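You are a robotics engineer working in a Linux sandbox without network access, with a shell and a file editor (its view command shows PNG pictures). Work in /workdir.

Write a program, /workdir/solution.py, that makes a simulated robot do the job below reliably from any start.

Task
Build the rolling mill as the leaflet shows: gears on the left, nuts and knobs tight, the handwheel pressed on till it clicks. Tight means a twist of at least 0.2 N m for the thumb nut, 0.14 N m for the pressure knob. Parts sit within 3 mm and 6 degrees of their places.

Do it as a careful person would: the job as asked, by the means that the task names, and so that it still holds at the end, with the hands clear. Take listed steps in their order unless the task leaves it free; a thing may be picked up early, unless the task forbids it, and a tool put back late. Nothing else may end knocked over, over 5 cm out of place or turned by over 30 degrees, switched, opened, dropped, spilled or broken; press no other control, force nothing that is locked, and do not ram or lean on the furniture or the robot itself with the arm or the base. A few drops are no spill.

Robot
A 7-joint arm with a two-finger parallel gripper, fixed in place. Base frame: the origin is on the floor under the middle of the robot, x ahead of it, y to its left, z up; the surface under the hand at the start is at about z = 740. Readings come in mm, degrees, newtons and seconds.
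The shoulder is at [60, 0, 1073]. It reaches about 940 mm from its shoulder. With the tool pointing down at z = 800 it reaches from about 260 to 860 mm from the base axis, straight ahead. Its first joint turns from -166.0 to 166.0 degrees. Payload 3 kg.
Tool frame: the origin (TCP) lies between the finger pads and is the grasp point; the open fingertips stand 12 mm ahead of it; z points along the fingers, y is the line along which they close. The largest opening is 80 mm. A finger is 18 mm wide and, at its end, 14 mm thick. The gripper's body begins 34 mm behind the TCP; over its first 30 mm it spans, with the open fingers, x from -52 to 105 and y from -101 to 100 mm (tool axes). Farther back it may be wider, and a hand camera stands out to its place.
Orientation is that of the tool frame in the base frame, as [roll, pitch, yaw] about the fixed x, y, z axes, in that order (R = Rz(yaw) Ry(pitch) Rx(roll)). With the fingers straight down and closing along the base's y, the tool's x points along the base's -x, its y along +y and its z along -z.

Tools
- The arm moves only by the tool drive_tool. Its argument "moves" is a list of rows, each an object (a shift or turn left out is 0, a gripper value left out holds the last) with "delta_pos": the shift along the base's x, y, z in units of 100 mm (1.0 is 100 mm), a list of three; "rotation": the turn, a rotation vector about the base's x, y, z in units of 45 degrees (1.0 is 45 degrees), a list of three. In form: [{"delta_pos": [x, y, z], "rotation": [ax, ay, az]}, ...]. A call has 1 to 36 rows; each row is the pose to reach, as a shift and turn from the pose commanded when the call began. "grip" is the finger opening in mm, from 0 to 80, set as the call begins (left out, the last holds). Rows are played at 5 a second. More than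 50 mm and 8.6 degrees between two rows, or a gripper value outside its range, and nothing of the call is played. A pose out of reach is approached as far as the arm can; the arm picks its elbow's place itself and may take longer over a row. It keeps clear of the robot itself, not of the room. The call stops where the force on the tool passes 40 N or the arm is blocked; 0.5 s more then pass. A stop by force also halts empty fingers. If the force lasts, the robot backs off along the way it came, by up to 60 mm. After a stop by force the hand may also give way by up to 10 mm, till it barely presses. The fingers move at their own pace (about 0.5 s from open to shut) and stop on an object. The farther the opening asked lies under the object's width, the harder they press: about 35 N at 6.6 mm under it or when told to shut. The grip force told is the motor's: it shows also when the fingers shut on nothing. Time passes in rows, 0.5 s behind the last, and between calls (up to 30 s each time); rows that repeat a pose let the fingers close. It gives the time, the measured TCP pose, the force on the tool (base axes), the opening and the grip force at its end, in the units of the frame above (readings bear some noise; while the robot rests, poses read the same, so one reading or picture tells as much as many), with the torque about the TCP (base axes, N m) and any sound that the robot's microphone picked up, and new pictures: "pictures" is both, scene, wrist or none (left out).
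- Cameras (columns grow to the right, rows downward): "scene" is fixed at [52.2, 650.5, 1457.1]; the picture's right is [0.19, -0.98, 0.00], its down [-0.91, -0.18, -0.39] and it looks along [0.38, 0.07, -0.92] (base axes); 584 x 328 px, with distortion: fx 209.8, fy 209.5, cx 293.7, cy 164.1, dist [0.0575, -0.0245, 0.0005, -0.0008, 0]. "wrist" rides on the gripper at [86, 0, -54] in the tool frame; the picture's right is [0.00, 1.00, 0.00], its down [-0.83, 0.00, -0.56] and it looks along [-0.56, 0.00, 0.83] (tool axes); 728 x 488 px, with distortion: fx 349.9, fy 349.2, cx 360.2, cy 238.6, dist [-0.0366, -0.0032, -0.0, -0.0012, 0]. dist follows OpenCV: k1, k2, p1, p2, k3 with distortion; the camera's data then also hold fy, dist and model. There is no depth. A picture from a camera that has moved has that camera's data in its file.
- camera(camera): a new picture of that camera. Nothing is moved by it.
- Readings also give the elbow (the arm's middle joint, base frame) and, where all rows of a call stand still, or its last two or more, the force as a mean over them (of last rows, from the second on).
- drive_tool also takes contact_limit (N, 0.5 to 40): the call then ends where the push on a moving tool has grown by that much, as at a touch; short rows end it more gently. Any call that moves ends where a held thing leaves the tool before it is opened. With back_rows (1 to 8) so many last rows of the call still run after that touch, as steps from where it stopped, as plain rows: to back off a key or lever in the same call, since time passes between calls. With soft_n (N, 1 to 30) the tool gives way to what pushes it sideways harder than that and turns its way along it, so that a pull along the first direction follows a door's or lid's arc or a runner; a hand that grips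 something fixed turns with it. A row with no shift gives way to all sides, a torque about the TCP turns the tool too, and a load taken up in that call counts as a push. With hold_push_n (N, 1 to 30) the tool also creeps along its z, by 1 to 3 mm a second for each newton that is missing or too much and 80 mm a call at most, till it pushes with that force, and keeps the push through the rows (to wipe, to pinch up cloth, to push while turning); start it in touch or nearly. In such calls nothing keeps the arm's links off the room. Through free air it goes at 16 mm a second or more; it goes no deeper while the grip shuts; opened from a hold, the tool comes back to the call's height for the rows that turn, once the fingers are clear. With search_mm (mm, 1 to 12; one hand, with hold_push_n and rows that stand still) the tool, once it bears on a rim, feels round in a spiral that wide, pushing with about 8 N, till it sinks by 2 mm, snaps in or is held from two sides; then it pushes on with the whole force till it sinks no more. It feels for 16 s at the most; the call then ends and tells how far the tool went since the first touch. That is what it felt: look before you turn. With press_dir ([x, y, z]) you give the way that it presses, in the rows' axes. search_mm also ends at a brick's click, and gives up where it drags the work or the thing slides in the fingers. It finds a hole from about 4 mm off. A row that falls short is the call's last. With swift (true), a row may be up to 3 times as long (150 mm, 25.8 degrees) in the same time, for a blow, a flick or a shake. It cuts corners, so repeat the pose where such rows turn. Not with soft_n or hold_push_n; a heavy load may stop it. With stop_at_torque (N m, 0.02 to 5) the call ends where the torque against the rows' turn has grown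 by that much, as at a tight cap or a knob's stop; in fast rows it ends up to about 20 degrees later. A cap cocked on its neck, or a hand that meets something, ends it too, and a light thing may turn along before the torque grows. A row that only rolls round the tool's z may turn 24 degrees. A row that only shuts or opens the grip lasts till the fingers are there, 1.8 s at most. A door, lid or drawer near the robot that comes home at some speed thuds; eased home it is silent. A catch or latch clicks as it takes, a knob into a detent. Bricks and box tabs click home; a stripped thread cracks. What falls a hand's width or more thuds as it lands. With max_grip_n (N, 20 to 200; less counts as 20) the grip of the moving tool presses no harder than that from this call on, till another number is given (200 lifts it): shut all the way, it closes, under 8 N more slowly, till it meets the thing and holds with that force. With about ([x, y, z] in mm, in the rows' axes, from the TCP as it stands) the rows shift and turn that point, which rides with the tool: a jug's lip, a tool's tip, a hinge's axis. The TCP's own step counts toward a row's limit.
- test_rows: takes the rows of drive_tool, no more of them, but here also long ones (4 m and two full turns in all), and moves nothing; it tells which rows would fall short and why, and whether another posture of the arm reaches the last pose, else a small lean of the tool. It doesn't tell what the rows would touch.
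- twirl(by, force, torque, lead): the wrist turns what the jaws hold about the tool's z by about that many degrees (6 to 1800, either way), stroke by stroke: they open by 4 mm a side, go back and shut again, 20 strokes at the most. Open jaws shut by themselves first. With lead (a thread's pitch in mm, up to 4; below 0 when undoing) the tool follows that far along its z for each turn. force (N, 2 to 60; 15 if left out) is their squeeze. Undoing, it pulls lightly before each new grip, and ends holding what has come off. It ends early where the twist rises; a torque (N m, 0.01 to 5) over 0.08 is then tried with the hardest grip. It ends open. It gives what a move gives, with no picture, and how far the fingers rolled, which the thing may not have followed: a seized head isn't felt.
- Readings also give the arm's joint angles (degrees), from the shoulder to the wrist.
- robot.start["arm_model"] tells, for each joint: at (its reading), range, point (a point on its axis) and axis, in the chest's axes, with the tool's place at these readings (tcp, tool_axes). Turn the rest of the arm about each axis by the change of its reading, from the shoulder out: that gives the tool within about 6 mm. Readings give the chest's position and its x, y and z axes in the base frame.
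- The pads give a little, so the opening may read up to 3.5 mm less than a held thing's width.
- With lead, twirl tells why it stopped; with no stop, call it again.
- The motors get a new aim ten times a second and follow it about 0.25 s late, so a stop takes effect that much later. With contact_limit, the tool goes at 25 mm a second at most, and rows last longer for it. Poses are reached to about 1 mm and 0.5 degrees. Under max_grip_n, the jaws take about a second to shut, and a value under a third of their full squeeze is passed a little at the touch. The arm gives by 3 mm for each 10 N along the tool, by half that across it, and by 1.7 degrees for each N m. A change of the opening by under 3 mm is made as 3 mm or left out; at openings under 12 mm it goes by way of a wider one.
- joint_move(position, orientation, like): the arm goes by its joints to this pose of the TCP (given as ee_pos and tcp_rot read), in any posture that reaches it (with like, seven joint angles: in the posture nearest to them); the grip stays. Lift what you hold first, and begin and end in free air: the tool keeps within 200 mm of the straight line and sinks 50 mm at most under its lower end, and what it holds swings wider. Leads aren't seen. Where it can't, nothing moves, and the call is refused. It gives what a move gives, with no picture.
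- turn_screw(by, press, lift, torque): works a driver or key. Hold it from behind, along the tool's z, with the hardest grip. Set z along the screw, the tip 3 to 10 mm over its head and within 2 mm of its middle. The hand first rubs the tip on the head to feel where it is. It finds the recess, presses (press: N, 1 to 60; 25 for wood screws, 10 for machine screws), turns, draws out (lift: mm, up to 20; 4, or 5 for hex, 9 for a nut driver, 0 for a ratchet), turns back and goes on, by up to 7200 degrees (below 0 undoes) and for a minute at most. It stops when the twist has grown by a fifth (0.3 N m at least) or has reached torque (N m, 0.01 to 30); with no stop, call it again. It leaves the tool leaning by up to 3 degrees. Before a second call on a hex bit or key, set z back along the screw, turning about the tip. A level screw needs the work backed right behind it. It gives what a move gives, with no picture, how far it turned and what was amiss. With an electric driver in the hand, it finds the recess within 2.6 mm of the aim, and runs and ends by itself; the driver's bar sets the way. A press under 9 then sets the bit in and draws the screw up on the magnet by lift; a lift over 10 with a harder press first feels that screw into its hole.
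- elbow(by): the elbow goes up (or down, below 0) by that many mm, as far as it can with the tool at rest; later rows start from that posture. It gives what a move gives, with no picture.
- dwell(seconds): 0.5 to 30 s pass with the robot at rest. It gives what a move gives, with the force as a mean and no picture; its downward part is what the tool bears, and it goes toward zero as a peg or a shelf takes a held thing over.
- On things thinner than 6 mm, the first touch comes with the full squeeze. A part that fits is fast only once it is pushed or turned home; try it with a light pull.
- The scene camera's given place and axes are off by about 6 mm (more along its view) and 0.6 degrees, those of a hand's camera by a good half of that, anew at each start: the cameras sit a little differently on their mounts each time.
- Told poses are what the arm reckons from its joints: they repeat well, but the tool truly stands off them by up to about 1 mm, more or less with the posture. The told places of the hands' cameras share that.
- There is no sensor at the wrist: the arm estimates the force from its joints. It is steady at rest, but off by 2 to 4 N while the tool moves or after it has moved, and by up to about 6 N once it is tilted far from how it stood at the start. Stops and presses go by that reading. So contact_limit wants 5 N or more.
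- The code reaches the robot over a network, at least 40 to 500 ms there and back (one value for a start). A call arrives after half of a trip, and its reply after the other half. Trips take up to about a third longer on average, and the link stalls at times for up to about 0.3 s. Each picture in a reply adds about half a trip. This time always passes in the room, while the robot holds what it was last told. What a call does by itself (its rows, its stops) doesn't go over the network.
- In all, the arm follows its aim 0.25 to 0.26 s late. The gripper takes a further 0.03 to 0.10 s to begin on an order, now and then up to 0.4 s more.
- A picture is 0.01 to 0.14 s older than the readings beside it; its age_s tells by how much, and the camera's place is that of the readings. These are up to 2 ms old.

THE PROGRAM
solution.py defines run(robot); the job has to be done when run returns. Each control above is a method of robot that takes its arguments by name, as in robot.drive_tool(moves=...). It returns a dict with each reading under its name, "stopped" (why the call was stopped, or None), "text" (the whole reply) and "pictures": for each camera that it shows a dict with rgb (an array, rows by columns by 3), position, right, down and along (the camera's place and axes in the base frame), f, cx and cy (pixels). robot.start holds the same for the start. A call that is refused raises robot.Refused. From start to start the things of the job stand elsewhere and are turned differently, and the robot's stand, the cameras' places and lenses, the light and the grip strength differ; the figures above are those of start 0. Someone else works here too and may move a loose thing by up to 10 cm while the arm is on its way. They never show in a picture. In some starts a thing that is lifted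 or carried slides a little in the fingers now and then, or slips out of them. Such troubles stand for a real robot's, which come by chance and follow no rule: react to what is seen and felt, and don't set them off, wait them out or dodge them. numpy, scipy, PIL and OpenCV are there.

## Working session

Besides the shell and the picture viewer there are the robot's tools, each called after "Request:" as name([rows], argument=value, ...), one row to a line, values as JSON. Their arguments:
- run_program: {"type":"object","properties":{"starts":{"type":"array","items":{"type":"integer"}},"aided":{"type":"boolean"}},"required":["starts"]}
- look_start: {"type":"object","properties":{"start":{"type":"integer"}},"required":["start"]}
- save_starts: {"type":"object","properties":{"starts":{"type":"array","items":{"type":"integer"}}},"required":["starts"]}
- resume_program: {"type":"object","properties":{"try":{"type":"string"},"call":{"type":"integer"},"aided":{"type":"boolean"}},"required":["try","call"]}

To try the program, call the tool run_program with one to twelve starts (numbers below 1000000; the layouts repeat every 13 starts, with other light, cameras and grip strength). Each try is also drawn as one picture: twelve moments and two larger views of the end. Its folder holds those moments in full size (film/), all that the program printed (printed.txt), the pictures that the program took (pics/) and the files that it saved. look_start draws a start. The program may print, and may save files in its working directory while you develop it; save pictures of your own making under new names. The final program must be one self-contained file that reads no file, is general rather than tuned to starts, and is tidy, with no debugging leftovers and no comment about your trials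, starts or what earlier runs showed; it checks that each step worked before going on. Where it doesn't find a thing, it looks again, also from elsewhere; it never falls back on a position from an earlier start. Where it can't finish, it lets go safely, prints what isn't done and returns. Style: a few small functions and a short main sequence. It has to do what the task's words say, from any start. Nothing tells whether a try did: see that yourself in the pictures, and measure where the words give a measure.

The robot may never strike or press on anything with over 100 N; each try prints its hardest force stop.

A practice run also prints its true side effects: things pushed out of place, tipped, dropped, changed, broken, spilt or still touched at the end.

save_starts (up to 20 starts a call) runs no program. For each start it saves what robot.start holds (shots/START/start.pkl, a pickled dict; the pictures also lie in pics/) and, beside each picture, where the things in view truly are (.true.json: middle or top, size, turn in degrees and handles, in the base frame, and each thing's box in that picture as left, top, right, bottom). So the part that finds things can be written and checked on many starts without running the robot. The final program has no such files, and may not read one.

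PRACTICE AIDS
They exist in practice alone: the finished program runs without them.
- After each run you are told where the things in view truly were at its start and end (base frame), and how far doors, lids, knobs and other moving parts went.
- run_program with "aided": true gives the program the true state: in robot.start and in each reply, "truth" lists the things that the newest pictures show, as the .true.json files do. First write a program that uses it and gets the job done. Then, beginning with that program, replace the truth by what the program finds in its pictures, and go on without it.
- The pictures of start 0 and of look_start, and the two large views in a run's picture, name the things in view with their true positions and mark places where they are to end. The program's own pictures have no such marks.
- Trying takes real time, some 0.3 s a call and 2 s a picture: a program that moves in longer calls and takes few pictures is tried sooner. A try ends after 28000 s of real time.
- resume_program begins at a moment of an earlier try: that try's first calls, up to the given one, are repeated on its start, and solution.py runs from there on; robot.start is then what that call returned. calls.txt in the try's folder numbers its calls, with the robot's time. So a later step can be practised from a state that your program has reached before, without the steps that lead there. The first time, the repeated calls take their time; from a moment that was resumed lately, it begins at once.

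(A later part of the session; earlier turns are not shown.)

```bash
cd /workdir; cat src/e_arm.py src/f_ways.py
```

```text
# ---------------------------------------------------------------- the arm

DOWN = turn(y=180)  # fingers down, the camera on the side of -x and looking towards +x
LENS = shift(86, 0, -54) @ turn(y=-34.2)  # the hand camera in the tool's frame, looking along its z
HAND = Shape([Block(*([(x * thick, y * 102, z) for x, y in SQUARE] for thick, z in ((19, -34), (31, -60))), PAPER),
              box(PAPER, 62, 204, -105, -60), box(PAPER, 25, 32, -85, -49, -39.5), box(PAPER, 56, 20, -98, -75, 53),
              box(BLACK, 45, 45, -25, 1).at(LENS), rod(PAPER, 104, -235, -105)])


class Joints:
    """The arm's kinematics, from the model that the robot gives."""

    def __init__(self, start):
        model = start["arm_model"]
        chest = pose(np.array(start["chest axes"]).T, start["chest position"])
        self.zero, self.limits = np.array(model["at"], float), np.array(model["range"], float)
        self.points, self.axes = moved(chest, model["point"]), unit(np.array(model["axis"]) @ chest[:3, :3].T)
        self.tool = chest @ pose(np.array(model["tool_axes"]).T, model["tcp"])
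        self.shoulder = self.points[0]

    def forward(self, angles):
        """The tool's pose, and each joint's place and axis."""
        frame, points, axes = np.eye(4), [], []
        for point, axis, by in zip(self.points, self.axes, np.radians(angles - self.zero)):
            points.append(frame[:3, :3] @ point + frame[:3, 3])
            axes.append(frame[:3, :3] @ axis)
            rotation = cv2.Rodrigues(axis * by)[0]
            frame = frame @ pose(rotation, point - rotation @ point)
        return frame @ self.tool, np.array(points), np.array(axes)

    def solve(self, goal, angles):
        """Angles near the given ones that reach the goal with the third joint left as it is, or None."""
        angles, others = np.array(angles, float), [0, 1, 3, 4, 5, 6]
        for _ in range(25):
            tool, points, axes = self.forward(angles)
            miss = np.r_[(goal[:3, 3] - tool[:3, 3]) / 300, cv2.Rodrigues(goal[:3, :3] @ tool[:3, :3].T)[0].ravel()]
            if norm(miss) < 2e-3:
                return angles
            jacobian = np.c_[np.cross(axes, tool[:3, 3] - points) / 300, axes][others].T
            step = np.linalg.solve(jacobian.T @ jacobian + 1e-3 * np.eye(6), jacobian.T @ miss)
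            angles[others] += np.degrees(step) / max(1, 2 * abs(step).max())
        return None

    def follow(self, angles, goals):
        """The angles at each of the goals in turn, or None if one is out of reach."""
        chain = [angles]
        for goal in goals:
            chain.append(self.solve(goal, chain[-1]))
            if chain[-1] is None:
                return None
        return np.array(chain[1:])

    def slack(self, chain):
        """How far the angles stay from the joints' limits and from a stretched elbow."""
        return min((chain - self.limits[:, 0]).min(), (self.limits[:, 1] - chain).min(), chain[:, 3].min() - 38)

    def near(self, goal):
        """Whether the goal leaves the wrist within the arm's length."""
        return norm(goal[:3, 3] - 207 * goal[:3, 2] - self.shoulder) < 805

    def posture(self, goals):
        """Elbow-up angles for goals that follow each other, or None."""
        if not all(map(self.near, goals)):
            return None
        bearing, roll_middle = heading(goals[0][:3, 3] - self.shoulder), self.limits[6].mean()
        best, best_cost = None, np.inf
        for swing in (0, 25, -25, 50, -50, 75, -75):
            chain = self.follow([bearing - swing, 20, swing, 115, 0, 55, bearing - heading(-goals[0][:3, 0])], goals)
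            if chain is not None and abs(np.diff(chain, axis=0)).max(initial=0) < 90:
                chain[:, 6] -= 360 * round((chain[:, 6].mean() - roll_middle) / 360)
                cost = abs(swing) + 6 * max(0, 12 - self.slack(chain))
                if self.slack(chain) > 3 and cost < best_cost:
                    best, best_cost = chain, cost
            if best_cost <= abs(swing) + 25:
                break
        return best


class Arm:
    """The robot's controls, and what it holds."""

    def __init__(self, robot):
        self.robot, self.joints, self.mount = robot, Joints(robot.start), np.eye(4)
        self.held, self.lost, self.in_hand, self.held_gap, self.sounds = None, None, np.eye(4), 0.0, ""
        self.note(robot.start)

    def note(self, reply):
        """Takes in the readings; gives why the call was stopped, or None."""
        self.reply, self.gap, self.force = reply, reply["finger_gap"], np.array(reply["contact_force"])
        self.tool = pose(Rotation.from_euler("xyz", reply["tcp_rot"], degrees=True).as_matrix(), reply["ee_pos"])
        self.angles, self.sounds = np.array(reply["joint angles"], float), self.sounds + str(reply.get("heard") or "")
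        if self.held:
            self.held.frame = self.tool @ self.in_hand
            if self.gap < self.held_gap - 5:
                self.lost, self.held = self.held, None
                raise Trouble(f"the {NAMES[self.lost.kind]} slipped out of the fingers")
        return reply["stopped"]

    def call(self, control, **arguments):
        try:
            return self.note(getattr(self.robot, control)(**arguments))
        except self.robot.Refused as refusal:
            raise Trouble(refusal) from None

    def drive(self, way, spin, count, **options):
        """Shifts and turns the tool in so many even rows; gives why it stopped short, or None."""
        for first in range(0, count, 34):
            parts = np.arange(1, min(34, count - first) + 1) / count
            rows = [{"delta_pos": (way * part / 100).tolist(), "rotation": (spin * part / 45).tolist()} for part in parts]
            stopped = self.call("drive_tool", moves=rows + rows[-1:], **options)
            if stopped:
                return stopped
        return None

    def line(self, goal, step=30, **options):
        way, spin = goal[:3, 3] - self.tool[:3, 3], rotvec(goal @ inv(self.tool))
        return self.drive(way, spin, int(max(norm(way) / step, norm(spin) / 8)) + 1, **options)

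    def settle(self, goal, step=30):
        """Moves straight to the goal and takes out what is left of the miss."""
        for _ in range(3):
            stopped = self.line(goal, step)
            if stopped:
                raise Trouble(stopped)
            if apart(goal, self.tool) < 0.45 and norm(rotvec(goal @ inv(self.tool))) < 0.35:
                return

    def press(self, way, distance, limit, step=2.0):
        """Pushes on along the way, till the force against the tool reaches the limit, and eases off; gives the distance left."""
        start, rest, left = self.tool[:3, 3], self.force, distance
        for _ in range(6):
            spare, before = limit - (rest - self.force) @ way, left
            if spare < 4 or left < 0.6:
                break
            stopped = self.drive(way * left, np.zeros(3), int(left / step) + 1, contact_limit=float(np.clip(spare, 5, 38)))
            left = distance - (self.tool[:3, 3] - start) @ way
            if stopped and before - left < 1:
                break
        push = (rest - self.force) @ way
        if push > 7:
            self.drive(-way * 0.25 * push, np.zeros(3), 2)
        return left

    def roll(self, by, step=24, sink=0.0, **options):
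        return self.drive(self.tool[:3, 2] * sink, self.tool[:3, 2] * by, int(abs(by) / step) + 1, **options)

    def swing(self, angles, goal=None):
        """Goes to a posture by the joints."""
        goal = self.joints.forward(angles)[0] if goal is None else goal
        yaw = heading(goal[:3, 0])
        level = turn(z=-yaw) @ goal
        tilts = [heading((level[1, 1], -level[1, 2])), heading((level[0, 0], -level[2, 0])), yaw]
        stopped = self.call("joint_move", position=goal[:3, 3].tolist(), orientation=tilts, like=angles.tolist())
        if stopped:
            raise Trouble(stopped)

    def grip(self, gap):
        self.call("drive_tool", moves=[{}] * 3, grip=float(min(gap, 80)))

    def hold(self, thing, grip):
        """Shuts the fingers on a thing, which they draw into their middle."""
        self.grip(0)
        if abs(self.gap - grip.width) > 2.5:
            raise Trouble(f"the fingers did not close on the {NAMES[thing.kind]}")
        miss = inv(self.tool) @ thing.frame @ grip.tool
        self.in_hand = shift(miss[0, 3], 0, miss[2, 3]) @ turn(y=rotvec(miss)[1]) @ inv(grip.tool)
        self.held, self.held_gap = thing, self.gap

    def release(self, gap):
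        self.held = None
        self.grip(gap)

    def look(self):
        reply = self.robot.camera(camera="wrist")
        return View(reply["pictures"]["wrist"], self.mount, self.tool, self.gap)


# ---------------------------------------------------------------- free ways, and places to look from

def raised(frame, height):
    return shift(z=max(0.0, height - frame[2, 3])) @ frame


def aimed(target, bearing, lean, distance):
    """The tool's pose that has the camera look at the target, along the bearing and `lean` off straight down."""
    return shift(*target) @ turn(z=bearing) @ turn(y=-lean) @ DOWN @ shift(z=-distance) @ inv(LENS)


def hand_shapes(gap):
    return [(finger_shape(round(gap)), np.eye(4)), (HAND, np.eye(4))]


def headroom(tool, shapes):
    """How far the shapes that ride on the tool stay above the table."""
    return min((shape.corners @ (tool[2] @ frame)[:3]).min() + (tool[2] @ frame)[3] for shape, frame in shapes) - TABLE


class Ways:
    """Tells where the hand and the arm have room among the things known just now."""

    def __init__(self, arm, bench):
        self.arm, self.joints = arm, arm.joints
        self.cloud = np.vstack([np.zeros((0, 3))] + [moved(thing.frame, thing.shape.skin)
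                                                     for thing in bench.things if thing is not arm.held])
        self.load = hand_shapes(arm.gap) + ([(arm.held.shape, arm.in_hand)] if arm.held else [])

    def room(self, tool, shapes):
        """The gap that the shapes which ride on the tool leave to the things; the hand's body counts as 3 mm stouter."""
        local = moved(inv(tool), self.cloud[abs(self.cloud - tool[:3, 3]).max(1) < 260])
        return min(shape.room(moved(inv(frame), local), 30) - 3 * (shape is HAND) for shape, frame in shapes)

    def hand_room(self, tool):
        return min(headroom(tool, self.load), self.room(tool, self.load))

    def arm_room(self, angles):
        """The gap that the forearm and the wrist leave to the table and the things."""
        points = self.joints.forward(angles)[1]
        balls = np.vstack([np.linspace(points[3], points[4], 8), (points[4] + points[6]) / 2])
        tall = self.cloud[self.cloud[:, 2] > balls[:, 2].min() - 110]
        return min(balls[:, 2].min() - TABLE, norm(tall[:, None] - balls, axis=2).min(initial=1e3)) - 58

    def reaches(self, goals):
        chain = self.joints.posture(goals)
        return chain is not None and min(map(self.arm_room, chain)) > 0

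    def route(self, goals):
        """The lowest free way to the first goal, in a posture that serves the others too: the pose to rise to,
        the postures to swing through, and the pose from which to sink. None if there is none."""
        arm, goal = self.arm, goals[0]
        for height in TABLE + np.array([0, 60, 85, 110, 140, 170, 200, 240, 280, 330, 390]):
            start, end = raised(arm.tool, height), raised(goal, height)
            if min(self.hand_room(start), self.hand_room(end)) < 14:
                continue
            first, last = self.joints.follow(arm.angles, [start]), self.joints.posture([end, *goals])
            if first is None or last is None or (start[2, 3] > arm.tool[2, 3] and self.joints.slack(first) < -2):
                continue
            path = np.linspace(first[0], last[0], int(abs(last[0] - first[0]) @ (8, 8, 6, 7, 4, 4, 2) / 20) + 2)
            if all(self.hand_room(self.joints.forward(angles)[0]) > 13 and self.arm_room(angles) > 25 for angles in path):
                return start, np.linspace(first[0], last[0], int(abs(last[0] - first[0])[:6].max() / 60) + 2)[1:], end
        return None


def travel(arm, bench, *goals):
    """Goes to the first goal through free air."""
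    route = Ways(arm, bench).route(goals)
    if route is None:
        raise Trouble("no free way leads there")
    start, postures, end = route
    if apart(start, arm.tool) > 1:
        arm.line(start)
    for angles in postures[:-1]:
        arm.swing(angles)
    arm.swing(postures[-1], end)
    if apart(end, goals[0]) > 1:
        arm.settle(goals[0])


def look_around(arm, bench, target, count, distance=240, about=None):
    """Pictures of a place from directions well apart, in which little hides it (or the thing that it is about)."""
    ways, views = Ways(arm, bench), []
    marks = moved(about.frame, about.shape.skin[::7]) if about else target + np.c_[15 * SQUARE, [0] * 4]
    bearing, others = heading(target - arm.joints.shoulder), [thing for thing in bench.things if thing is not about]
    options = []
    for turned, lean in itertools.product(range(0, 360, 45), (8, 32, 48)):
        tool = aimed(target, bearing + turned, lean, distance)
        eye = moved(tool, LENS[:3, 3])
        hidden = np.any([each.shape.hides(moved(inv(each.frame), marks), moved(inv(each.frame), eye)) for each in others] +
                        [np.zeros(len(marks))], 0).mean()
        options.append((tool, eye, -100 * hidden - 0.4 * abs(lean - 32) - 0.03 * norm(rotvec(tool @ inv(arm.tool)))))
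    while options and len(views) < count:
        spread = [min([60] + [angle(eye - target, view.eye - target) for view in views]) for _, eye, _ in options]
        tool, _, _ = options.pop(int(np.argmax([option[2] + more for option, more in zip(options, spread)])))
        if ways.hand_room(tool) > 25 and ways.route([tool]):
            travel(arm, bench, tool)
            views.append(arm.look())
    return views


# ---------------------------------------------------------------- taking stock

def overlook(arm, bench, targets, distance, turned=180):
    """Pictures from straight above those of the targets that the hand gets to."""
    views = []
    for target in targets:
        ways, bearing = Ways(arm, bench), heading(target - arm.joints.shoulder)
        for more, lean in ((turned, 0), (180, -15), (180, 15), (180, -30)):
            tool = aimed(target, bearing + more, lean, distance)
            if ways.hand_room(tool) > 25 and ways.route([tool]):
                travel(arm, bench, tool)
                views.append(arm.look())
                break
    return views


def find_mill(arm, bench):
    """Looks over the table from high up for the mill's base and the leaflet."""
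    arm.line(raised(arm.tool, TABLE + 390), grip=80)
    views, foot = [], shift(*arm.joints.shoulder[:2], TABLE)
    for reach, bearings in ((560, (85, 55, 25, -5)), (660, (100, 70, 40, 10, -20, -50))):
        views += overlook(arm, bench, [moved(foot @ turn(z=bearing), (reach, 0, 0)) for bearing in bearings], 480)
        bench.table = find_table(views)
        bench.search(views, ["mill"])
        if bench.one("mill"):
            break
    mill = bench.one("mill")
    if not mill:
        raise Trouble("the mill's base was not found")
    mill.frame, mill.loose = shift(*mill.frame[:2, 3], TABLE) @ turn(z=heading(mill.frame[:, 0])), False
    bench.note_leaflet(views)
    return views


def true_camera(arm, bench, views):
    """Fits the mill's base and the camera's mount together, from all sides and from where the hand will work."""
    mill = bench.one("mill")
    around, close = look_around(arm, bench, mill.middle, 4, 280, mill), []
    for yaw in range(0, 360, 90):
        tool = mill.frame @ turn(z=yaw) @ shift(-15, 0, 175) @ DOWN
        if Ways(arm, bench).route([tool]):
            travel(arm, bench, tool)
            close.append(arm.look())
    bench.prepare(views + around + close, mill)
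    used = around + showing_views(views, mill.middle)
    for more, blurs in (([], (8, 6, 4, 4, 3, 2, 2, 2, 1.5)), (close, (4, 3, 2, 2, 1.5, 1.5, 1, 1, 1))):
        for view in more:
            view.mount = around[0].mount
        mill.frame = fit(used + more, mill.shape, mill.frame, LEVEL, blurs=blurs, calibrate=True)
    arm.mount = around[0].mount
    for view in views:
        view.mount = arm.mount
    if judge(around, mill.shape, mill.frame).edges < 0.4:
        raise Trouble("the camera could not be trued on the mill's base")
    return around


def survey(arm, bench, earlier=(), turned=180):
    """Looks over the table round the mill, and finds what is missing."""
    mill = bench.one("mill").frame
    places = [(-270, -110), (-270, 90), (0, 110), (290, 130), (290, -110), (0, -170)]
    views = overlook(arm, bench, [moved(mill, (x, y, 0)) for x, y in places], 360, turned)
    if earlier:
        bench.table = find_table(views + earlier)
        bench.note_leaflet(views + earlier)
    bench.search(views + list(earlier), COUNTS)
    return views


def locate(arm, bench, kind):
    """A loose part of the kind, as it shows from near by just now, and those views."""
    turns, mill = itertools.cycle((180, 90, 270)), bench.one("mill")
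    arm.grip(80)
    for _ in range(9):
        doubtful = [thing for thing in bench.loose(*lookalikes(kind)) if len(bench.all(thing.kind)) > COUNTS[thing.kind]]
        known = sorted(bench.loose(kind), key=lambda thing: (thing.rank, apart(thing.frame, mill.frame))) or doubtful
        if not known:
            survey(arm, bench, turned=next(turns))
            continue
        spot = known[0].middle
        views = look_around(arm, bench, spot, 2, 210, known[0])
        thing = bench.review(views, known[0])
        bench.update(views)
        if thing and thing.kind == kind:
            return thing, views
        if not thing and kind in bench.missing():
            bench.update(look_around(arm, bench, spot, 2, 380))
    raise Trouble(f"no {NAMES[kind]} was found")
```

```bash
cd /workdir; cat src/g_grips.py src/h_job.py
```

```text
# ---------------------------------------------------------------- choosing grips and places

Grip = namedtuple("Grip", "tool width cost", defaults=[0])  # the tool's pose in the part's frame, and the width it closes to
Pick = namedtuple("Pick", "frame grip skew opening")  # the skew turns the hand off the grip; the part turns to suit it
Place = namedtuple("Place", "base seat entry")  # a part's pose in a thing's frame, and how far from there they first touch
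ACROSS, ALONG, HOVER = turn(z=90) @ DOWN, turn(z=180) @ DOWN, 45


def top_grips(height, width, *ways):
    return [Grip(shift(z=height + back) @ way, width, 3 * back) for back in (0, 2, 4, 6) for way in ways]


MOUNTING_GRIPS = {
    "short": top_grips(14, 25, ACROSS), "tall": top_grips(26, 25, ACROSS), "black": top_grips(14, 25, ACROSS),
    "grooved": top_grips(0, 31.8, ALONG, DOWN), "plain": top_grips(0, 31.8, ALONG, DOWN), "bridge": top_grips(26.5, 13.8, ALONG),
    "nut": top_grips(14, 25.3, ALONG), "knob": top_grips(-5, 32.2, ALONG), "wheel": top_grips(27, 23.5, ALONG),
}


def bearing_pinches(height, top):
    return [(shift(z=height / 2) @ ACROSS, 25, 12), (shift(z=top / 2) @ ON_END, top, 12),
            *((shift(x, 0, height / 2), 40, 9) for x in (-11.1, 11.1))]


# Where else a part can be pinched (along the frame's y), how wide it is there, and how far short the fingers may stay.
PINCHES = {
    "short": bearing_pinches(18, 18), "tall": bearing_pinches(33, 33), "black": bearing_pinches(18, 28),
    "grooved": [(UPRIGHT, 31.8, 6)], "plain": [(UPRIGHT, 31.8, 6)], "bridge": [(shift(z=25), 13.8, 6)],
    "nut": [(shift(z=9), 25.3, 12)], "knob": [(shift(z=-6.3), 32.2, 6), (shift(z=-24.3), 10, 6)], "wheel": [(shift(z=25), 23.5, 6)],
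}


@lru_cache
def moving_grips(kind):
    return [Grip(frame @ half @ turn(y=pivot) @ shift(aside, 0, -back), width, 2 * back + 5 * abs(aside) + 8 * number)
            for number, (frame, width, spare) in enumerate(PINCHES[kind]) for half in HALF_TURNS for pivot in range(0, 360, 6)
            for back in range(0, spare + 1, 3) for aside in (0, -6, 6)]


def awkward(tool):
    """A cost for the hand's lean, which counts more where one finger is lower than the other."""
    return np.degrees(np.arccos(np.clip(-tool[2, 2], -1, 1))) ** 2 / 40 + 40 * abs(tool[2, 1])


def fits(ways, tool, opening, margin):
    """Whether the open hand can come straight down to the pose."""
    shapes = hand_shapes(opening)
    return headroom(tool, shapes) > 1 and all(ways.room(shift(z=z) @ tool, shapes) > margin for z in (0, 15, 30))


def picks(ways, thing, grips, skews=(0,)):
    """The ways to take a thing by one of the grips, the best first."""
    frames = np.array([thing.frame @ alike for alike in ALIKE[thing.kind]])
    options = [(awkward(tool) + grip.cost + 2 * abs(skew) + 8 * narrower, frame, grip, skew, more, margin)
               for grip in grips for frame, tool in zip(frames, frames @ grip.tool)
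               if tool[2, 2] < -0.4 and abs(tool[2, 1]) < 0.55 and headroom(tool, hand_shapes(grip.width + 6)) > 1
               for skew in skews for narrower, (more, margin) in enumerate(((20, 2.2), (12, 2.2), (6, 1.2)))]
    for _, frame, grip, skew, more, margin in sorted(options, key=lambda option: option[0]):
        pick = Pick(frame, grip, skew, grip.width + more)
        tool = approach(frame, pick)
        if ways.joints.near(tool) and fits(ways, tool, pick.opening, margin) and ways.reaches([shift(z=HOVER) @ tool, tool]):
            yield pick


def approach(frame, pick):
    """The tool's pose for a pick of a part that lies at the frame."""
    tool = frame @ pick.grip.tool
    return pose((turn(z=pick.skew) @ tool)[:3, :3], tool[:3, 3])


def roomy_spots(ways, bench, near):
    """A few free spots on the table that are easy to reach, the best first."""
    mill, axis = bench.one("mill").frame, np.arange(-400, 401.0, 20)
    spots = moved(mill, np.stack(np.meshgrid(axis, axis[axis < 130], 0), -1).reshape(-1, 3))
    spots = spots[(abs(norm((spots - ways.joints.shoulder)[:, :2], axis=1) - 560) < 130) & (bench.table.outside(spots) < -60)]
    cloud = ways.cloud[ways.cloud[:, 2] < TABLE + 140][::5]
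    room = np.array([(norm(cloud[:, :2] - spot[:2], axis=1) - 0.6 * (cloud[:, 2] - TABLE)).min() for spot in spots])
    merit, found = np.minimum(room, 75) - 0.04 * norm(spots - near, axis=1), []
    for i in np.argsort(-merit):
        if room[i] > 32 and len(found) < 4 and all(norm(spots[i] - spot) > 70 for spot in found):
            found.append(spots[i])
    return found


def places(ways, bench, thing, rank):
    """Where the thing could be set down to lie in the way of that rank; a knob stands upright in the holder."""
    holder, mill = bench.one("holder"), bench.one("mill")
    if thing.kind == "knob" and rank == 0:
        seats = [shift(0, y, 55.5) for y in (-35, 35) if holder]
        return [Place(holder, seat @ spin, 11.7) for seat in seats for spin in SPINS
                if all(apart(holder.frame @ seat, knob.frame) > 25 for knob in bench.all("knob") if knob is not thing)]
    rest = resting(thing.kind, RESTS[thing.kind][rank][0])
    return [Place(None, shift(*spot) @ turn(z=heading(mill.frame[:, 0]) + yaw) @ rest, 0)
            for spot in roomy_spots(ways, bench, thing.middle) for yaw in (0, 180, 90, 270, 45, 135, 225, 315)]


def seat_of(place):
    return place.base.frame @ place.seat if place.base else place.seat


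def place_for(ways, options, grip):
    """The first of the places at which the hand can let go of that grip, or None."""
    for place in options:
        tool = seat_of(place) @ grip.tool
        if ways.joints.near(tool) and fits(ways, tool, grip.width + 14, 3) and ways.reaches([shift(z=HOVER) @ tool, tool]):
            return place
    return None


def plan_move(arm, bench, thing):
    """A pick and a place that leave the thing lying in a handier way, or at least at a handier spot."""
    ways = Ways(arm, bench)
    for rank in range(thing.rank + 1):
        options = places(ways, bench, thing, rank)
        ends = [(grip, seat_of(options[0]) @ grip.tool) for grip in moving_grips(thing.kind) if options]
        grips = [grip._replace(cost=grip.cost + awkward(tool)) for grip, tool in ends
                 if tool[2, 2] < -0.4 and abs(tool[2, 1]) < 0.35 and headroom(tool, hand_shapes(grip.width + 14)) > 1]
        for pick in itertools.islice(picks(ways, thing, grips, (0, -12, 12, -24, 24)), 40):
            place = place_for(ways, options, pick.grip)
            if place:
                return pick, place
    raise Trouble(f"the {NAMES[thing.kind]} lies where the hand cannot take it")


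# ---------------------------------------------------------------- taking, carrying and setting down

DOWNWARD = np.array([0, 0, -1.0])


def take(arm, bench, thing, pick, views):
    """Takes a thing up, after a last look from right above it."""
    thing.frame, tool = pick.frame, approach(pick.frame, pick)
    arm.grip(pick.opening)
    travel(arm, bench, shift(z=HOVER) @ tool, tool)
    view = arm.look()
    bench.prepare(views + [view], thing)
    frame = fit([view], thing.shape, thing.frame, LEVEL, blurs=(5, 3, 2, 1.5, 1.5))
    if judge([view], thing.shape, frame).paint < 0.4 or apart(frame, thing.frame) > 4:
        raise Trouble(f"the {NAMES[thing.kind]} is no longer where it was")
    thing.frame = fit(views + [view], thing.shape, frame, LEVEL, blurs=(2, 1.5, 1))
    arm.settle(shift(z=HOVER - 10) @ approach(thing.frame, pick))
    if arm.press(DOWNWARD, HOVER - 10, 9, 4) > 2:
        raise Trouble(f"the fingers met something on their way to the {NAMES[thing.kind]}")
    thing.frame = approach(thing.frame, pick) @ inv(pick.grip.tool)
    arm.hold(thing, pick.grip)
    arm.line(shift(z=30) @ arm.tool, 10)


def check_hold(arm, bench, view):
    """Finds how the held part sits between the fingers; it may have slid down in them."""
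    thing, ways = arm.held, ANY_WAY[[0, 2, 4]]
    bench.prepare([view], *bench.things)
    starts = [shift(z=-slide) @ thing.frame for slide in (0, 3, 6, 9, 12)]
    frames = [fit([view], thing.shape, frame, ways, arm.tool, (4, 3, 2, 2, 1.5, 1.5)) for frame in starts]
    thing.frame = max(frames, key=lambda frame: judge([view], thing.shape, frame).merit)
    arm.in_hand = inv(arm.tool) @ thing.frame


def bring(arm, bench, place):
    """Carries the held part to just before its place, and lines it up by sight."""
    def tool(lead):
        return seat_of(place) @ (shift(z=lead) if place.base else np.eye(4)) @ inv(arm.in_hand)

    travel(arm, bench, tool(place.entry + 16), tool(place.entry))
    view = arm.look()
    check_hold(arm, bench, view)
    if place.base and place.base.loose:
        bench.prepare([view], place.base)
        if not borne_out(place.base, refit([view], place.base)):
            raise Trouble(f"the {NAMES[place.base.kind]} is no longer where it was")
    arm.settle(tool(place.entry + 3), 10)


def let_go(arm, opening, rise=30):
    arm.release(opening)
    arm.line(shift(z=rise) @ arm.tool, 15)


def set_down(arm, bench, place):
    """Sets the held part on the table or stands it in the holder."""
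    thing, seat = arm.held, seat_of(place)
    if place.base:
        bring(arm, bench, place)
    else:
        travel(arm, bench, shift(z=20) @ seat @ inv(arm.in_hand), seat @ inv(arm.in_hand))
    arm.press(DOWNWARD, (thing.frame - seat)[2, 3] + 1.5, 7)
    if place.base and (thing.frame - seat)[2, 3] > place.entry - 3:
        raise Trouble(f"the {NAMES[thing.kind]} did not go into the {NAMES[place.base.kind]}")
    let_go(arm, arm.gap + 14)
    thing.frame = seat


def fetch(arm, bench, kind):
    """Takes a part of the kind in the grip that mounting needs. One that lies badly is first set down better."""
    for _ in range(6):
        thing, views = locate(arm, bench, kind)
        pick = next(picks(Ways(arm, bench), thing, MOUNTING_GRIPS[kind]), None) if thing.rank == 0 else None
        if pick:
            take(arm, bench, thing, pick, views)
            return thing
        pick, place = plan_move(arm, bench, thing)
        take(arm, bench, thing, pick, views)
        set_down(arm, bench, place)
    raise Trouble(f"the {NAMES[kind]} could not be set down handily")


# ---------------------------------------------------------------- the leaflet's steps

def pair(kind, z, y=0.0):
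    return [(kind, shift(side * SIDE, side * y, z)) for side in (1, -1)]


STEPS = [*pair("short", SILL), ("grooved", shift(z=44)), *pair("tall", 44), ("plain", shift(z=77)), *pair("black", 77.5),
         ("bridge", shift(z=106)), *pair("nut", 117.5, POST_Y), *pair("knob", 156.5), ("wheel", shift(65, 0, 77) @ LYING @ turn(z=180))]

# From how far before its seat a part is pushed, how near it must get while held, with what force,
# and how low the hand may go for that (in the mill's frame).
Fitting = namedtuple("Fitting", "entry near force lowest", defaults=[0])
FITTINGS = dict(short=Fitting(79.5, 60, 33, 76), tall=Fitting(61.5, 40, 33, 75), black=Fitting(28, 20, 33, 107),
                grooved=Fitting(88, 2.8, 18), plain=Fitting(55, 2.8, 18), bridge=Fitting(28, 2.8, 35),
                nut=Fitting(16.5, 11.5, 7), knob=Fitting(12.7, 12, 7), wheel=Fitting(18.5, 2.8, 33))
Thread = namedtuple("Thread", "hand top opening torque")  # the heights of the hand and of the top when tight
THREADS = dict(nut=Thread(16, 15, 34, 0.3), knob=Thread(-2, 0, 42, 0.25))
WOUND_BACK, WOUND_UP = -175, 95  # the last joint's angles between which a stroke goes


def mill_place(arm, bench, seat):
    """The held part's place on the mill, turned as suits the arm; one that gets screwed leaves room for a whole stroke."""
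    kind, ways = arm.held.kind, Ways(arm, bench)
    options = []
    for number, alike in enumerate(ALIKE[kind] if ALIKE[kind] is SPINS else ALIKE[kind][:1 + (ALIKE[kind] is not ROLLS)]):
        place = Place(bench.one("mill"), seat @ alike, FITTINGS[kind].entry)
        goals = [seat_of(place) @ shift(z=lead) @ inv(arm.in_hand) for lead in (place.entry + 16, 0)]
        chain = ways.joints.posture(goals)
        if chain is not None and ways.hand_room(goals[0]) > 5:
            options.append((abs(chain[0, 6] - WOUND_BACK) if kind in THREADS else number, number, place))
            if kind not in THREADS:
                break
    if not options:
        raise Trouble(f"the arm cannot bring the {NAMES[kind]} to its place")
    return min(options)[2]


def insert(arm, bench, place):
    """Pushes the held part towards its seat; gives whether it went in, and else draws it back."""
    thing, fitting, seat = arm.held, FITTINGS[arm.held.kind], seat_of(place)
    bring(arm, bench, place)
    start, way, arm.sounds = arm.tool, -seat[:3, 2], ""
    arm.press(way, min((inv(seat) @ thing.frame)[2, 3] + 3, arm.tool[2, 3] - TABLE - fitting.lowest), fitting.force)
    went_in = (inv(seat) @ thing.frame)[2, 3] < fitting.near
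    if went_in and thing.kind in THREADS:
        stroke(arm, thing, THREADS[thing.kind].torque)
    if went_in and (thing.kind in THREADS or thing.kind == "wheel"):
        went_in = arm.press(-way, 4, 7, 1) > 1.5
    if not went_in:
        arm.line(pose(arm.tool[:3, :3], start[:3, 3] - 10 * way), 10)
    return went_in


def put_in(arm, bench, kind, seat):
    """Fetches a part and leaves it in its place, though perhaps not yet home."""
    thing = fetch(arm, bench, kind)
    if not any(insert(arm, bench, mill_place(arm, bench, seat)) for _ in range(3)):
        raise Trouble(f"the {NAMES[kind]} did not go into its place")
    thing.loose = False
    arm.release(arm.gap + 9)
    if kind not in THREADS:
        arm.line(arm.tool @ shift(z=-30), 15)
    return thing


def feel_top(arm, bench, tool, above, gap, force):
    """Comes down with the fingertips towards a pose; gives how much higher than that they are stopped."""
    arm.grip(gap)
    travel(arm, bench, shift(z=above) @ tool, tool)
    return arm.press(DOWNWARD, above + 4, force) - 4


def push_home(arm, bench, thing, seat):
    """Pushes a bearing down. A short one lies too deep for the hand, so one finger reaches in from the side."""
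    mill, side, top = bench.one("mill").frame, np.sign(seat[0, 3]), seat[2, 3] + 2 * thing.shape.half[2]
    above = thing.frame[2, 3] - TABLE - seat[2, 3] + 8
    if thing.kind == "short":
        tools = [mill @ shift(side * out, -27, top - 3.5) @ turn(z=90 - 90 * side) @ turn(y=lean) @ DOWN @ shift(9, 0, -12)
                 for lean, out in ((45, 47.5), (40, 50.4), (35, 55), (30, 59.7))]
        tool = next((tool for tool in tools if Ways(arm, bench).reaches([shift(z=110) @ tool, tool])), tools[-1])
        high = feel_top(arm, bench, tool, above + 4, 40, 32)
    else:
        high = feel_top(arm, bench, mill @ shift(seat[0, 3], 0, top + 12) @ ACROSS, above, 0, 33)
    thing.frame = mill @ shift(z=max(high, 0)) @ seat
    if high > 2.5:
        raise Trouble(f"the {NAMES[thing.kind]} stays {high:.0f} mm above its seat")


def stroke(arm, thing, torque, slowly=False):
    """Turns a nut or knob on about its own axis; gives whether it held against the torque."""
    about = (thing.frame - arm.tool)[:3, 3] * (1, 1, 0)
    by, step = (24, 3) if slowly else (WOUND_UP - arm.angles[6], 18)
    return "torque" in (arm.roll(by, step, by / 290, stop_at_torque=torque, about=about.tolist()) or "")


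def regrip(arm, thing, thread, axis):
    """Opens, winds the wrist back and takes hold again."""
    arm.release(thread.opening)
    arm.roll(WOUND_BACK - arm.angles[6])
    arm.settle(shift(*axis[:3, 3]) @ shift(z=thread.hand) @ turn(z=heading(-arm.tool[:3, 0])) @ DOWN, 5)
    arm.grip(0)
    if abs(arm.gap - MOUNTING_GRIPS[thing.kind][0].width) > 3:
        arm.lost = thing
        raise Trouble(f"the {NAMES[thing.kind]} is not on its thread")


def tighten(arm, bench, thing, seat):
    """Screws a nut or knob down till it holds against the torque twice running, and feels that it is down."""
    thread, axis, holds = THREADS[thing.kind], bench.one("mill").frame @ seat, 0
    thing.frame = axis
    if norm((arm.tool - axis)[:2, 3]) > 4 or arm.tool[2, 3] > axis[2, 3] + thread.hand + 22:
        arm.grip(thread.opening)
        travel(arm, bench, axis @ shift(z=thread.hand) @ ALONG)
    for _ in range(16):
        regrip(arm, thing, thread, axis)
        holds = holds + 1 if stroke(arm, thing, thread.torque, slowly=holds > 0) else 0
        if holds == 3:
            break
    let_go(arm, thread.opening, 28)
    top = shift(*axis[:3, 3]) @ shift(z=thread.top + 12) @ turn(z=heading(-arm.tool[:3, 0])) @ DOWN
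    high = feel_top(arm, bench, top, 13, 13, 7)
    if high > 2.5:
        raise Trouble(f"the {NAMES[thing.kind]} stays {high:.0f} mm above its seat")


def recover(arm, bench):
    """Gets the hand free and empty after a trouble, and looks for a part that was lost."""
    arm.line(shift(z=40) @ arm.tool, 15)
    if arm.held:
        ways, grip = Ways(arm, bench), Grip(inv(arm.in_hand), arm.gap)
        options = (place_for(ways, places(ways, bench, arm.held, rank), grip) for rank in range(len(RESTS[arm.held.kind])))
        place = next(filter(None, options), None)
        if not place:
            raise Trouble(f"there is no place to set the {NAMES[arm.held.kind]} down")
        set_down(arm, bench, place)
    if arm.lost:
        spot, arm.lost = bench.drop(arm.lost) or np.r_[arm.lost.middle[:2], TABLE], None
        arm.line(raised(arm.tool, TABLE + 190))
        arm.grip(80)
        bench.update(look_around(arm, bench, spot, 3, 330))


def mount(arm, bench, kind, seat):
    """Does one step, and takes it up again after a trouble."""
    thing = None
    for attempt in range(8):
        try:
            if attempt:
                recover(arm, bench)
            if thing not in bench.things:
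                thing = put_in(arm, bench, kind, seat)
            if kind in THREADS:
                tighten(arm, bench, thing, seat)
            elif kind in ("short", "tall", "black"):
                push_home(arm, bench, thing, seat)
            return
        except Trouble as trouble:
            print(f"Trying again: {trouble}.")
    raise Trouble(f"the {NAMES[kind]} could not be mounted")


def withdraw(arm, bench):
    """Leaves the hand empty and well above the work."""
    for _ in range(3):
        try:
            arm.lost = None
            recover(arm, bench)
            arm.line(raised(arm.tool, TABLE + 260))
            return
        except Trouble as trouble:
            print(f"Trying again: {trouble}.")


def run(robot):
    arm, bench, steps = Arm(robot), Bench(), list(STEPS)
    try:
        views = find_mill(arm, bench)
        views += true_camera(arm, bench, views)
        survey(arm, bench, views)
        del views
        while steps:
            mount(arm, bench, *steps[0])
            del steps[0]
        print("The rolling mill is built.")
    except Trouble as trouble:
        print(f"Stopped: {trouble}. Not mounted: {', '.join(NAMES[kind] for kind, _ in steps)}.")
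    withdraw(arm, bench)
```

```bash
cd /workdir; cat dev/trace.py dev/lib.py dev/lk.py dev/tr.py dev/mk.sh; ls runs/026_start28 runs/026_start28/pics | head -80
```

```text
# ---- dev trace (not part of the final program)
import pickle, time, os, functools
np.set_printoptions(precision=1, suppress=True, linewidth=200)
_KINDS={'short bearing':'short','tall bearing':'tall','black bearing':'black','grooved roller':'grooved','plain roller':'plain','mill bridge':'bridge','thumb nut':'nut','pressure knob':'knob','red handwheel':'wheel','screw holder':'holder','roller rest':'rest','leaflet':'leaflet'}
class _T: arm=None; bench=None; calls=0; pics=0; truth=None; looks=[]; snaps=[]; f=None; depth=0; start=None
def _log(*a):
    if _T.f is None: _T.f=open('log.txt','w')
    print(' '*_T.depth+' '.join(str(x) for x in a),file=_T.f,flush=True)
def _M():
    m=_T.bench and _T.bench.one('mill'); return m.frame if m else np.eye(4)
def _state(b): return [(t.kind,t.frame.copy(),t.loose,t.shape.half) for t in b.things]
def _cmp(t):
    ts=[x for x in (_T.truth or []) if _KINDS.get(x['name'])==t.kind]
    if not ts: return ''
    x=min(ts,key=lambda x:norm(x['centre']-t.middle)); return f"err{(t.middle-x['centre'])@_M()[:3,:3]} tilt {angle(t.frame[:3,2],(0,0,1)):.0f}/{x['tilt']}"
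def _d(t): return 'None' if t is None else f"{t.kind}{moved(inv(_M()),t.middle)} r{t.rank} {_cmp(t)}"
_call=Arm.call
def _c(self,control,**k):
    _T.calls+=1
    try: return _call(self,control,**k)
    finally:
        r=self.reply; o={a:(round(b,2) if isinstance(b,float) else b) for a,b in k.items() if a in('grip','contact_limit','stop_at_torque','search_mm','hold_push_n')}
        _log(f". {_T.calls} {r['time_s']:.0f}s {control[0]}{len(k.get('moves',''))}",o or '',(inv(_M())@self.tool)[:3,3],f"t{askew(self.tool,DOWN):.0f} F",self.force,'g',self.gap,f"q7 {self.angles[6]:.0f}",r.get('heard') or '',(r['stopped'] or '')[:70])
Arm.call=_c
def _look(self):
    _T.calls+=1; _T.pics+=1; r=self.robot.camera(camera='wrist'); _T.truth=r.get('truth'); p=r['pictures']['wrist']
    _T.looks.append(dict(n=_T.pics,call=_T.calls,cam={k:v for k,v in p.items() if k!='rgb'},mount=self.mount,tool=self.tool,gap=self.gap,truth=_T.truth,things=_state(_T.bench),table=_T.bench.table and _T.bench.table.low,held=self.held and (self.held.kind,self.in_hand)))
    _log(f". {_T.calls} pic {_T.pics}"); return View(p,self.mount,self.tool,self.gap)
Arm.look=_look
def _wrap(name,before=None,after=None,cls=None):
    f=getattr(cls,name) if cls else globals()[name]
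    @functools.wraps(f)
    def g(*a,**k):
        _log('>',name,before(*a,**k) if before else ''); _T.depth+=1; t=time.process_time()
        try: r=f(*a,**k)
        except Trouble as e: _T.depth-=1; _log('!',name,e); raise
        _T.depth-=1; _log('<',name,after(r,*a,**k) if after else '',f'cpu{time.process_time()-t:.1f}'); return r
    setattr(cls,name,g) if cls else globals().__setitem__(name,g)
def _snap(arm,bench,kind,seat):
    _T.snaps.append(dict(call=_T.calls,kind=kind,seat=seat,things=_state(bench),table=bench.table.low,mount=arm.mount)); _dump(); return f'{kind} {seat[:3,3]} STEP {len(_T.snaps)-1} at call {_T.calls}'
def _dump(): pickle.dump(dict(looks=_T.looks,snaps=_T.snaps,start=_T.start),open('trace.pkl','wb'))
def _inhand(arm,*a):
    h=inv(arm.in_hand); return f"tcp in part {h[:3,3]} pivot {askew(h,DOWN):.1f} {_cmp(arm.held)}"
def _checked(r,arm,bench,view):
    v=judge([view],arm.held.shape,arm.held.frame); m=bench.one('mill'); bench.prepare([view],m); f=inv(m.frame)@fit([view],m.shape,m.frame,LEVEL)
    return f"{_inhand(arm)} p{v.paint:.2f} e{v.edges:.2f} mill refit {f[:2,3]} {heading(f[:,0]):.1f}"
_wrap('find_mill',after=lambda r,a,b:f"{_M()[:3,3]}")
_wrap('true_camera',after=lambda r,a,b,v:f"{_M()[:3,3]} {heading(_M()[:,0]):.2f} mount {a.mount[:3,3]} {rotvec(a.mount).round(2).tolist()}")
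_wrap('survey',after=lambda r,a,b,*x,**k:f"missing {b.missing()}")
_wrap('locate',lambda a,b,k:k,lambda r,*a:_d(r[0]))
_wrap('review',lambda s,v,t:_d(t),lambda r,*a:_d(r),Bench)
_wrap('update',None,lambda r,s,v:f"missing {s.missing()}",Bench)
_wrap('plan_move',after=lambda r,*a:f"to {(inv(_M())@seat_of(r[1]))[:3,3]} {'holder' if r[1].base else ''}")
_wrap('take',lambda a,b,t,p,v:f"w{p.grip.width} open {p.opening} skew {p.skew} cost {p.grip.cost:.0f}",lambda r,a,*x:_inhand(a))
_wrap('check_hold',None,_checked)
_wrap('set_down'); _wrap('recover'); _wrap('tighten'); _wrap('push_home')
_wrap('insert',after=lambda r,a,b,p:f"{r} left {(inv(seat_of(p))@a.held.frame)[:3,3]}")
_wrap('feel_top',after=lambda r,*a:f"high {r:.1f}")
_wrap('mount',_snap)
_run=run
RESUME=globals().get('RESUME')
def run(robot):
    ia,ib=Arm.__init__,Bench.__init__
    if RESUME:
        D=pickle.load(open(RESUME[0],'rb')); S=D['snaps'][RESUME[1]]
        for k in ('arm_model','chest axes','chest position'): robot.start.setdefault(k,D['start'][k])
    _T.start={k:v for k,v in robot.start.items() if k!='pictures'}
    def a(s,*x): ia(s,*x); _T.arm=s
    def b(s): ib(s); _T.bench=s
    Arm.__init__,Bench.__init__=a,b
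    try:
        if not RESUME: return _run(robot)
        arm,bench=Arm(robot),Bench(); arm.mount=S['mount']; bench.table=Block(S['table'],S['table']+(0,0,2000),WOOD); _T.calls=S['call']
        bench.things=[Thing(k,fr,SHAPES[k] if k!='leaflet' else leaflet_shape(2*h[0]),lo) for k,fr,lo,h in S['things']]
        _T.snaps=D['snaps'][:RESUME[1]]
        for step in STEPS[RESUME[1]:RESUME[2]]: mount(arm,bench,*step)
        withdraw(arm,bench)
    finally:
        _dump(); print(f"calls {_T.calls} pics {_T.pics} cpu {time.process_time():.0f} t {_T.arm.reply['time_s']:.0f}")
import pickle,glob,sys,time,os
for f in sorted(glob.glob('/workdir/src/[a-z]_*.py')): exec(compile(open(f).read(),f,'exec'))
np.set_printoptions(precision=2,suppress=True,linewidth=170)
KINDS={'short bearing':'short','tall bearing':'tall','black bearing':'black','grooved roller':'grooved','plain roller':'plain','mill bridge':'bridge','thumb nut':'nut','pressure knob':'knob','red handwheel':'wheel','screw holder':'holder','roller rest':'rest','leaflet':'leaflet'}
CAMPOSE=pose(np.array([[0,1,0],[-.827,0,-.562],[-.562,0,.827]]).T,(86,0,-54))
def mkview(p,gap=80,mount=np.eye(4)):
    axes=np.array([p["right"],p["down"],p["along"]]).T
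    v=View(p,mount,pose(axes,p['position'])@inv(CAMPOSE),gap); v.rgb=np.asarray(p['rgb']); return v
def rgb_of(v): return v.rgb if hasattr(v,'rgb') else ((v.tone/15.8)**2-4).clip(0,255)
def edge_px(v,items):
    pts=[np.zeros((0,2))]
    for sh,T in items:
        P=moved(T,sh.seen_from(moved(inv(T),v.eye))[:,:3]); pts.append(v.pixels(P))
    return np.vstack(pts)
def whole(v,things,k=1):
    im=cv2.resize((255*(rgb_of(v)[...,::-1]/255)**.75).astype(np.uint8),None,fx=k,fy=k); im=np.ascontiguousarray(im)
    m=cv2.resize(v.counts,im.shape[1::-1])==0; im[m]=im[m]*.6
    for p in edge_px(v,[(t.shape,t.frame) for t in things]): cv2.circle(im,tuple(np.round((p+.5)*k*16-8).astype(int)),6,(255,255,0),-1,cv2.LINE_8,4)
    for t in things: cv2.putText(im,t.kind,tuple((v.pixels(t.middle)*k+(12,-12)).astype(int)),0,.4,(0,255,255),1)
    return im
def overlay(v,items,pad=15,size=300,flip=False):
    pts=edge_px(v,items)
    if len(pts)==0: return np.zeros((size,size,3),np.uint8)
    lo=pts.min(0)-pad;hi=pts.max(0)+pad;c=(lo+hi)/2;k=size/(hi-lo).max()
    n=size; s=-k if flip else k
    M=np.array([[s,0,n/2-s*c[0]],[0,s,n/2-s*c[1]]])
    im=cv2.warpAffine((255*(rgb_of(v)[...,::-1]/255)**.75).astype(np.uint8),M,(n,n),flags=cv2.INTER_CUBIC)
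    for p in pts@M[:,:2].T+M[:,2]: cv2.circle(im,tuple(np.round(p*16).astype(int)),12,(255,255,0),-1,cv2.LINE_AA,4)
    return im
def sheet(ims,name='/workdir/dev/a.png',n=3):
    ims=list(ims); ims+= [np.zeros_like(ims[0])]*((-len(ims))%n)
    cv2.imwrite(name,np.vstack([np.hstack(ims[i:i+n]) for i in range(0,len(ims),n)]))
def text(im,s): cv2.putText(im,s,(3,13),0,.45,(0,255,255),1); return im
def compare(things,truth):
    out=[]; used=set()
    for t in truth:
        k=KINDS[t['name']]; c=np.array(t['centre']); m=[x for x in things if x.kind==k and norm(x.middle-c)<15]
        if not m: out.append(f'MISSING {k}{c}'); continue
        x=m[0]; used.add(id(x)); tilt=angle(x.frame[:3,2],(0,0,1)); v=getattr(x,'verdict',None)
        bad=norm(x.middle-c)>6 or (k not in('grooved','plain') and abs(tilt-t['tilt'])>8)
        if bad or (v and (v.paint<.65 or v.edges<.5)): out.append(f"{'BAD ' if bad else ''}{k} d{norm(x.middle-c):.1f} t{tilt:.0f}/{t['tilt']}"+(f" p{v.paint:.2f} e{v.edges:.2f}" if v else ''))
    out+=[f'EXTRA {x.kind}{x.middle.round()}' for x in things if id(x) not in used and x.kind not in('mill','leaflet','rest','holder')]
    return out

def load_survey(f):
    LOG,mount,things,start=pickle.load(open(f,'rb')); vs=[]
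    for p,tool,gap,tr in LOG: v=View(p,mount,tool,gap); vs.append(v)
    truth=list({(t['name'],tuple(t['centre'])):t for *_,tr in LOG for t in tr if t['name']!='leaflet'}.values())
    return vs,truth,[fr for k,fr,_ in things if k=='mill'][0],start

def load_look(d,n,D=None):
    """view, bench, look record of picture n of a run"""
    D=D or pickle.load(open(d+'/trace.pkl','rb')); L=[x for x in D['looks'] if x['n']==n][0]
    f=sorted(glob.glob(d+'/pics/*_wrist.png'))[n]; rgb=cv2.imread(f)[...,::-1]
    v=View(dict(L['cam'],rgb=rgb),L['mount'],L['tool'],L['gap']); v.rgb=rgb
    b=Bench(); b.table=None if L['table'] is None else Block(L['table'],L['table']+(0,0,2000),WOOD)
    b.things=[Thing(k,fr,SHAPES[k] if k!='leaflet' else leaflet_shape(2*h[0]),lo) for k,fr,lo,h in L['things']]
    return v,b,L
def rundir(r): return glob.glob(f'/workdir/runs/{r}*')[0]
# lk.py RUN n,n,n [size] : the held part (or the whole picture) with the model as believed before the look
exec(open('dev/lib.py').read())
d=rundir(sys.argv[1]); D=pickle.load(open(d+'/trace.pkl','rb')); ims=[]
for n in map(int,sys.argv[2].split(',')):
    v,b,L=load_look(d,n,D)
    if L['held'] and len(sys.argv)>3: ims.append(text(overlay(v,[(SHAPES[L['held'][0]],L['tool']@L['held'][1])],40,int(sys.argv[3]),True),str(n)))
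    else: b.prepare([v]); ims.append(text(whole(v,[t for t in b.things if t.kind!='leaflet'],.75),str(n)))
sheet(ims,n=min(len(ims),4 if len(sys.argv)>3 else 3))
# tr.py RUN KIND : how the truth of a kind changes from look to look (mill frame)
exec(open('dev/lib.py').read())
d=glob.glob(f'runs/{sys.argv[1]}*')[0]; D=pickle.load(open(d+'/trace.pkl','rb')); last=set()
M=[fr for k,fr,*_ in D['snaps'][0]['things'] if k=='mill'][0]
for L in D['looks']:
    for t in L['truth'] or []:
        if KINDS[t['name']] in sys.argv[2:]:
            key=(t['name'],tuple(t['centre']),t['tilt'])
            if key not in last: print(L['n'],L['call'],KINDS[t['name']],moved(inv(M),t['centre']).round(),t['yaw'],t['tilt']); last.add(key)
#!/bin/bash
# builds solution.py: sources + the given dev files
cd /workdir; cat src/[a-z]_*.py "$@" > solution.py; python3 -m pyflakes solution.py 2>/dev/null | head; python3 -c "import ast;ast.parse(open('solution.py').read())"
runs/026_start28:
calls.txt
film
film.png
log.txt
pics
printed.txt
solution.py
trace.pkl

runs/026_start28/pics:
000_scene.json
000_scene.png
000_wrist.json
000_wrist.png
004_wrist.json
004_wrist.png
006_wrist.json
006_wrist.png
008_wrist.json
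008_wrist.png
011_wrist.json
011_wrist.png
015_wrist.json
015_wrist.png
024_wrist.json
024_wrist.png
031_wrist.json
031_wrist.png
034_wrist.json
034_wrist.png
036_wrist.json
036_wrist.png
039_wrist.json
039_wrist.png
041_wrist.json
041_wrist.png
044_wrist.json
044_wrist.png
046_wrist.json
046_wrist.png
049_wrist.json
049_wrist.png
051_wrist.json
051_wrist.png
053_wrist.json
053_wrist.png
057_wrist.json
057_wrist.png
059_wrist.json
059_wrist.png
063_wrist.json
063_wrist.png
066_wrist.json
066_wrist.png
069_wrist.json
069_wrist.png
082_wrist.json
082_wrist.png
1002_wrist.json
1002_wrist.png
1004_wrist.json
1004_wrist.png
1007_wrist.json
1007_wrist.png
1020_wrist.json
1020_wrist.png
1022_wrist.json
1022_wrist.png
1025_wrist.json
1025_wrist.png
1039_wrist.json
1039_wrist.png
1041_wrist.json
1041_wrist.png
1044_wrist.json
1044_wrist.png
1058_wrist.json
1058_wrist.png
1060_wrist.json
```

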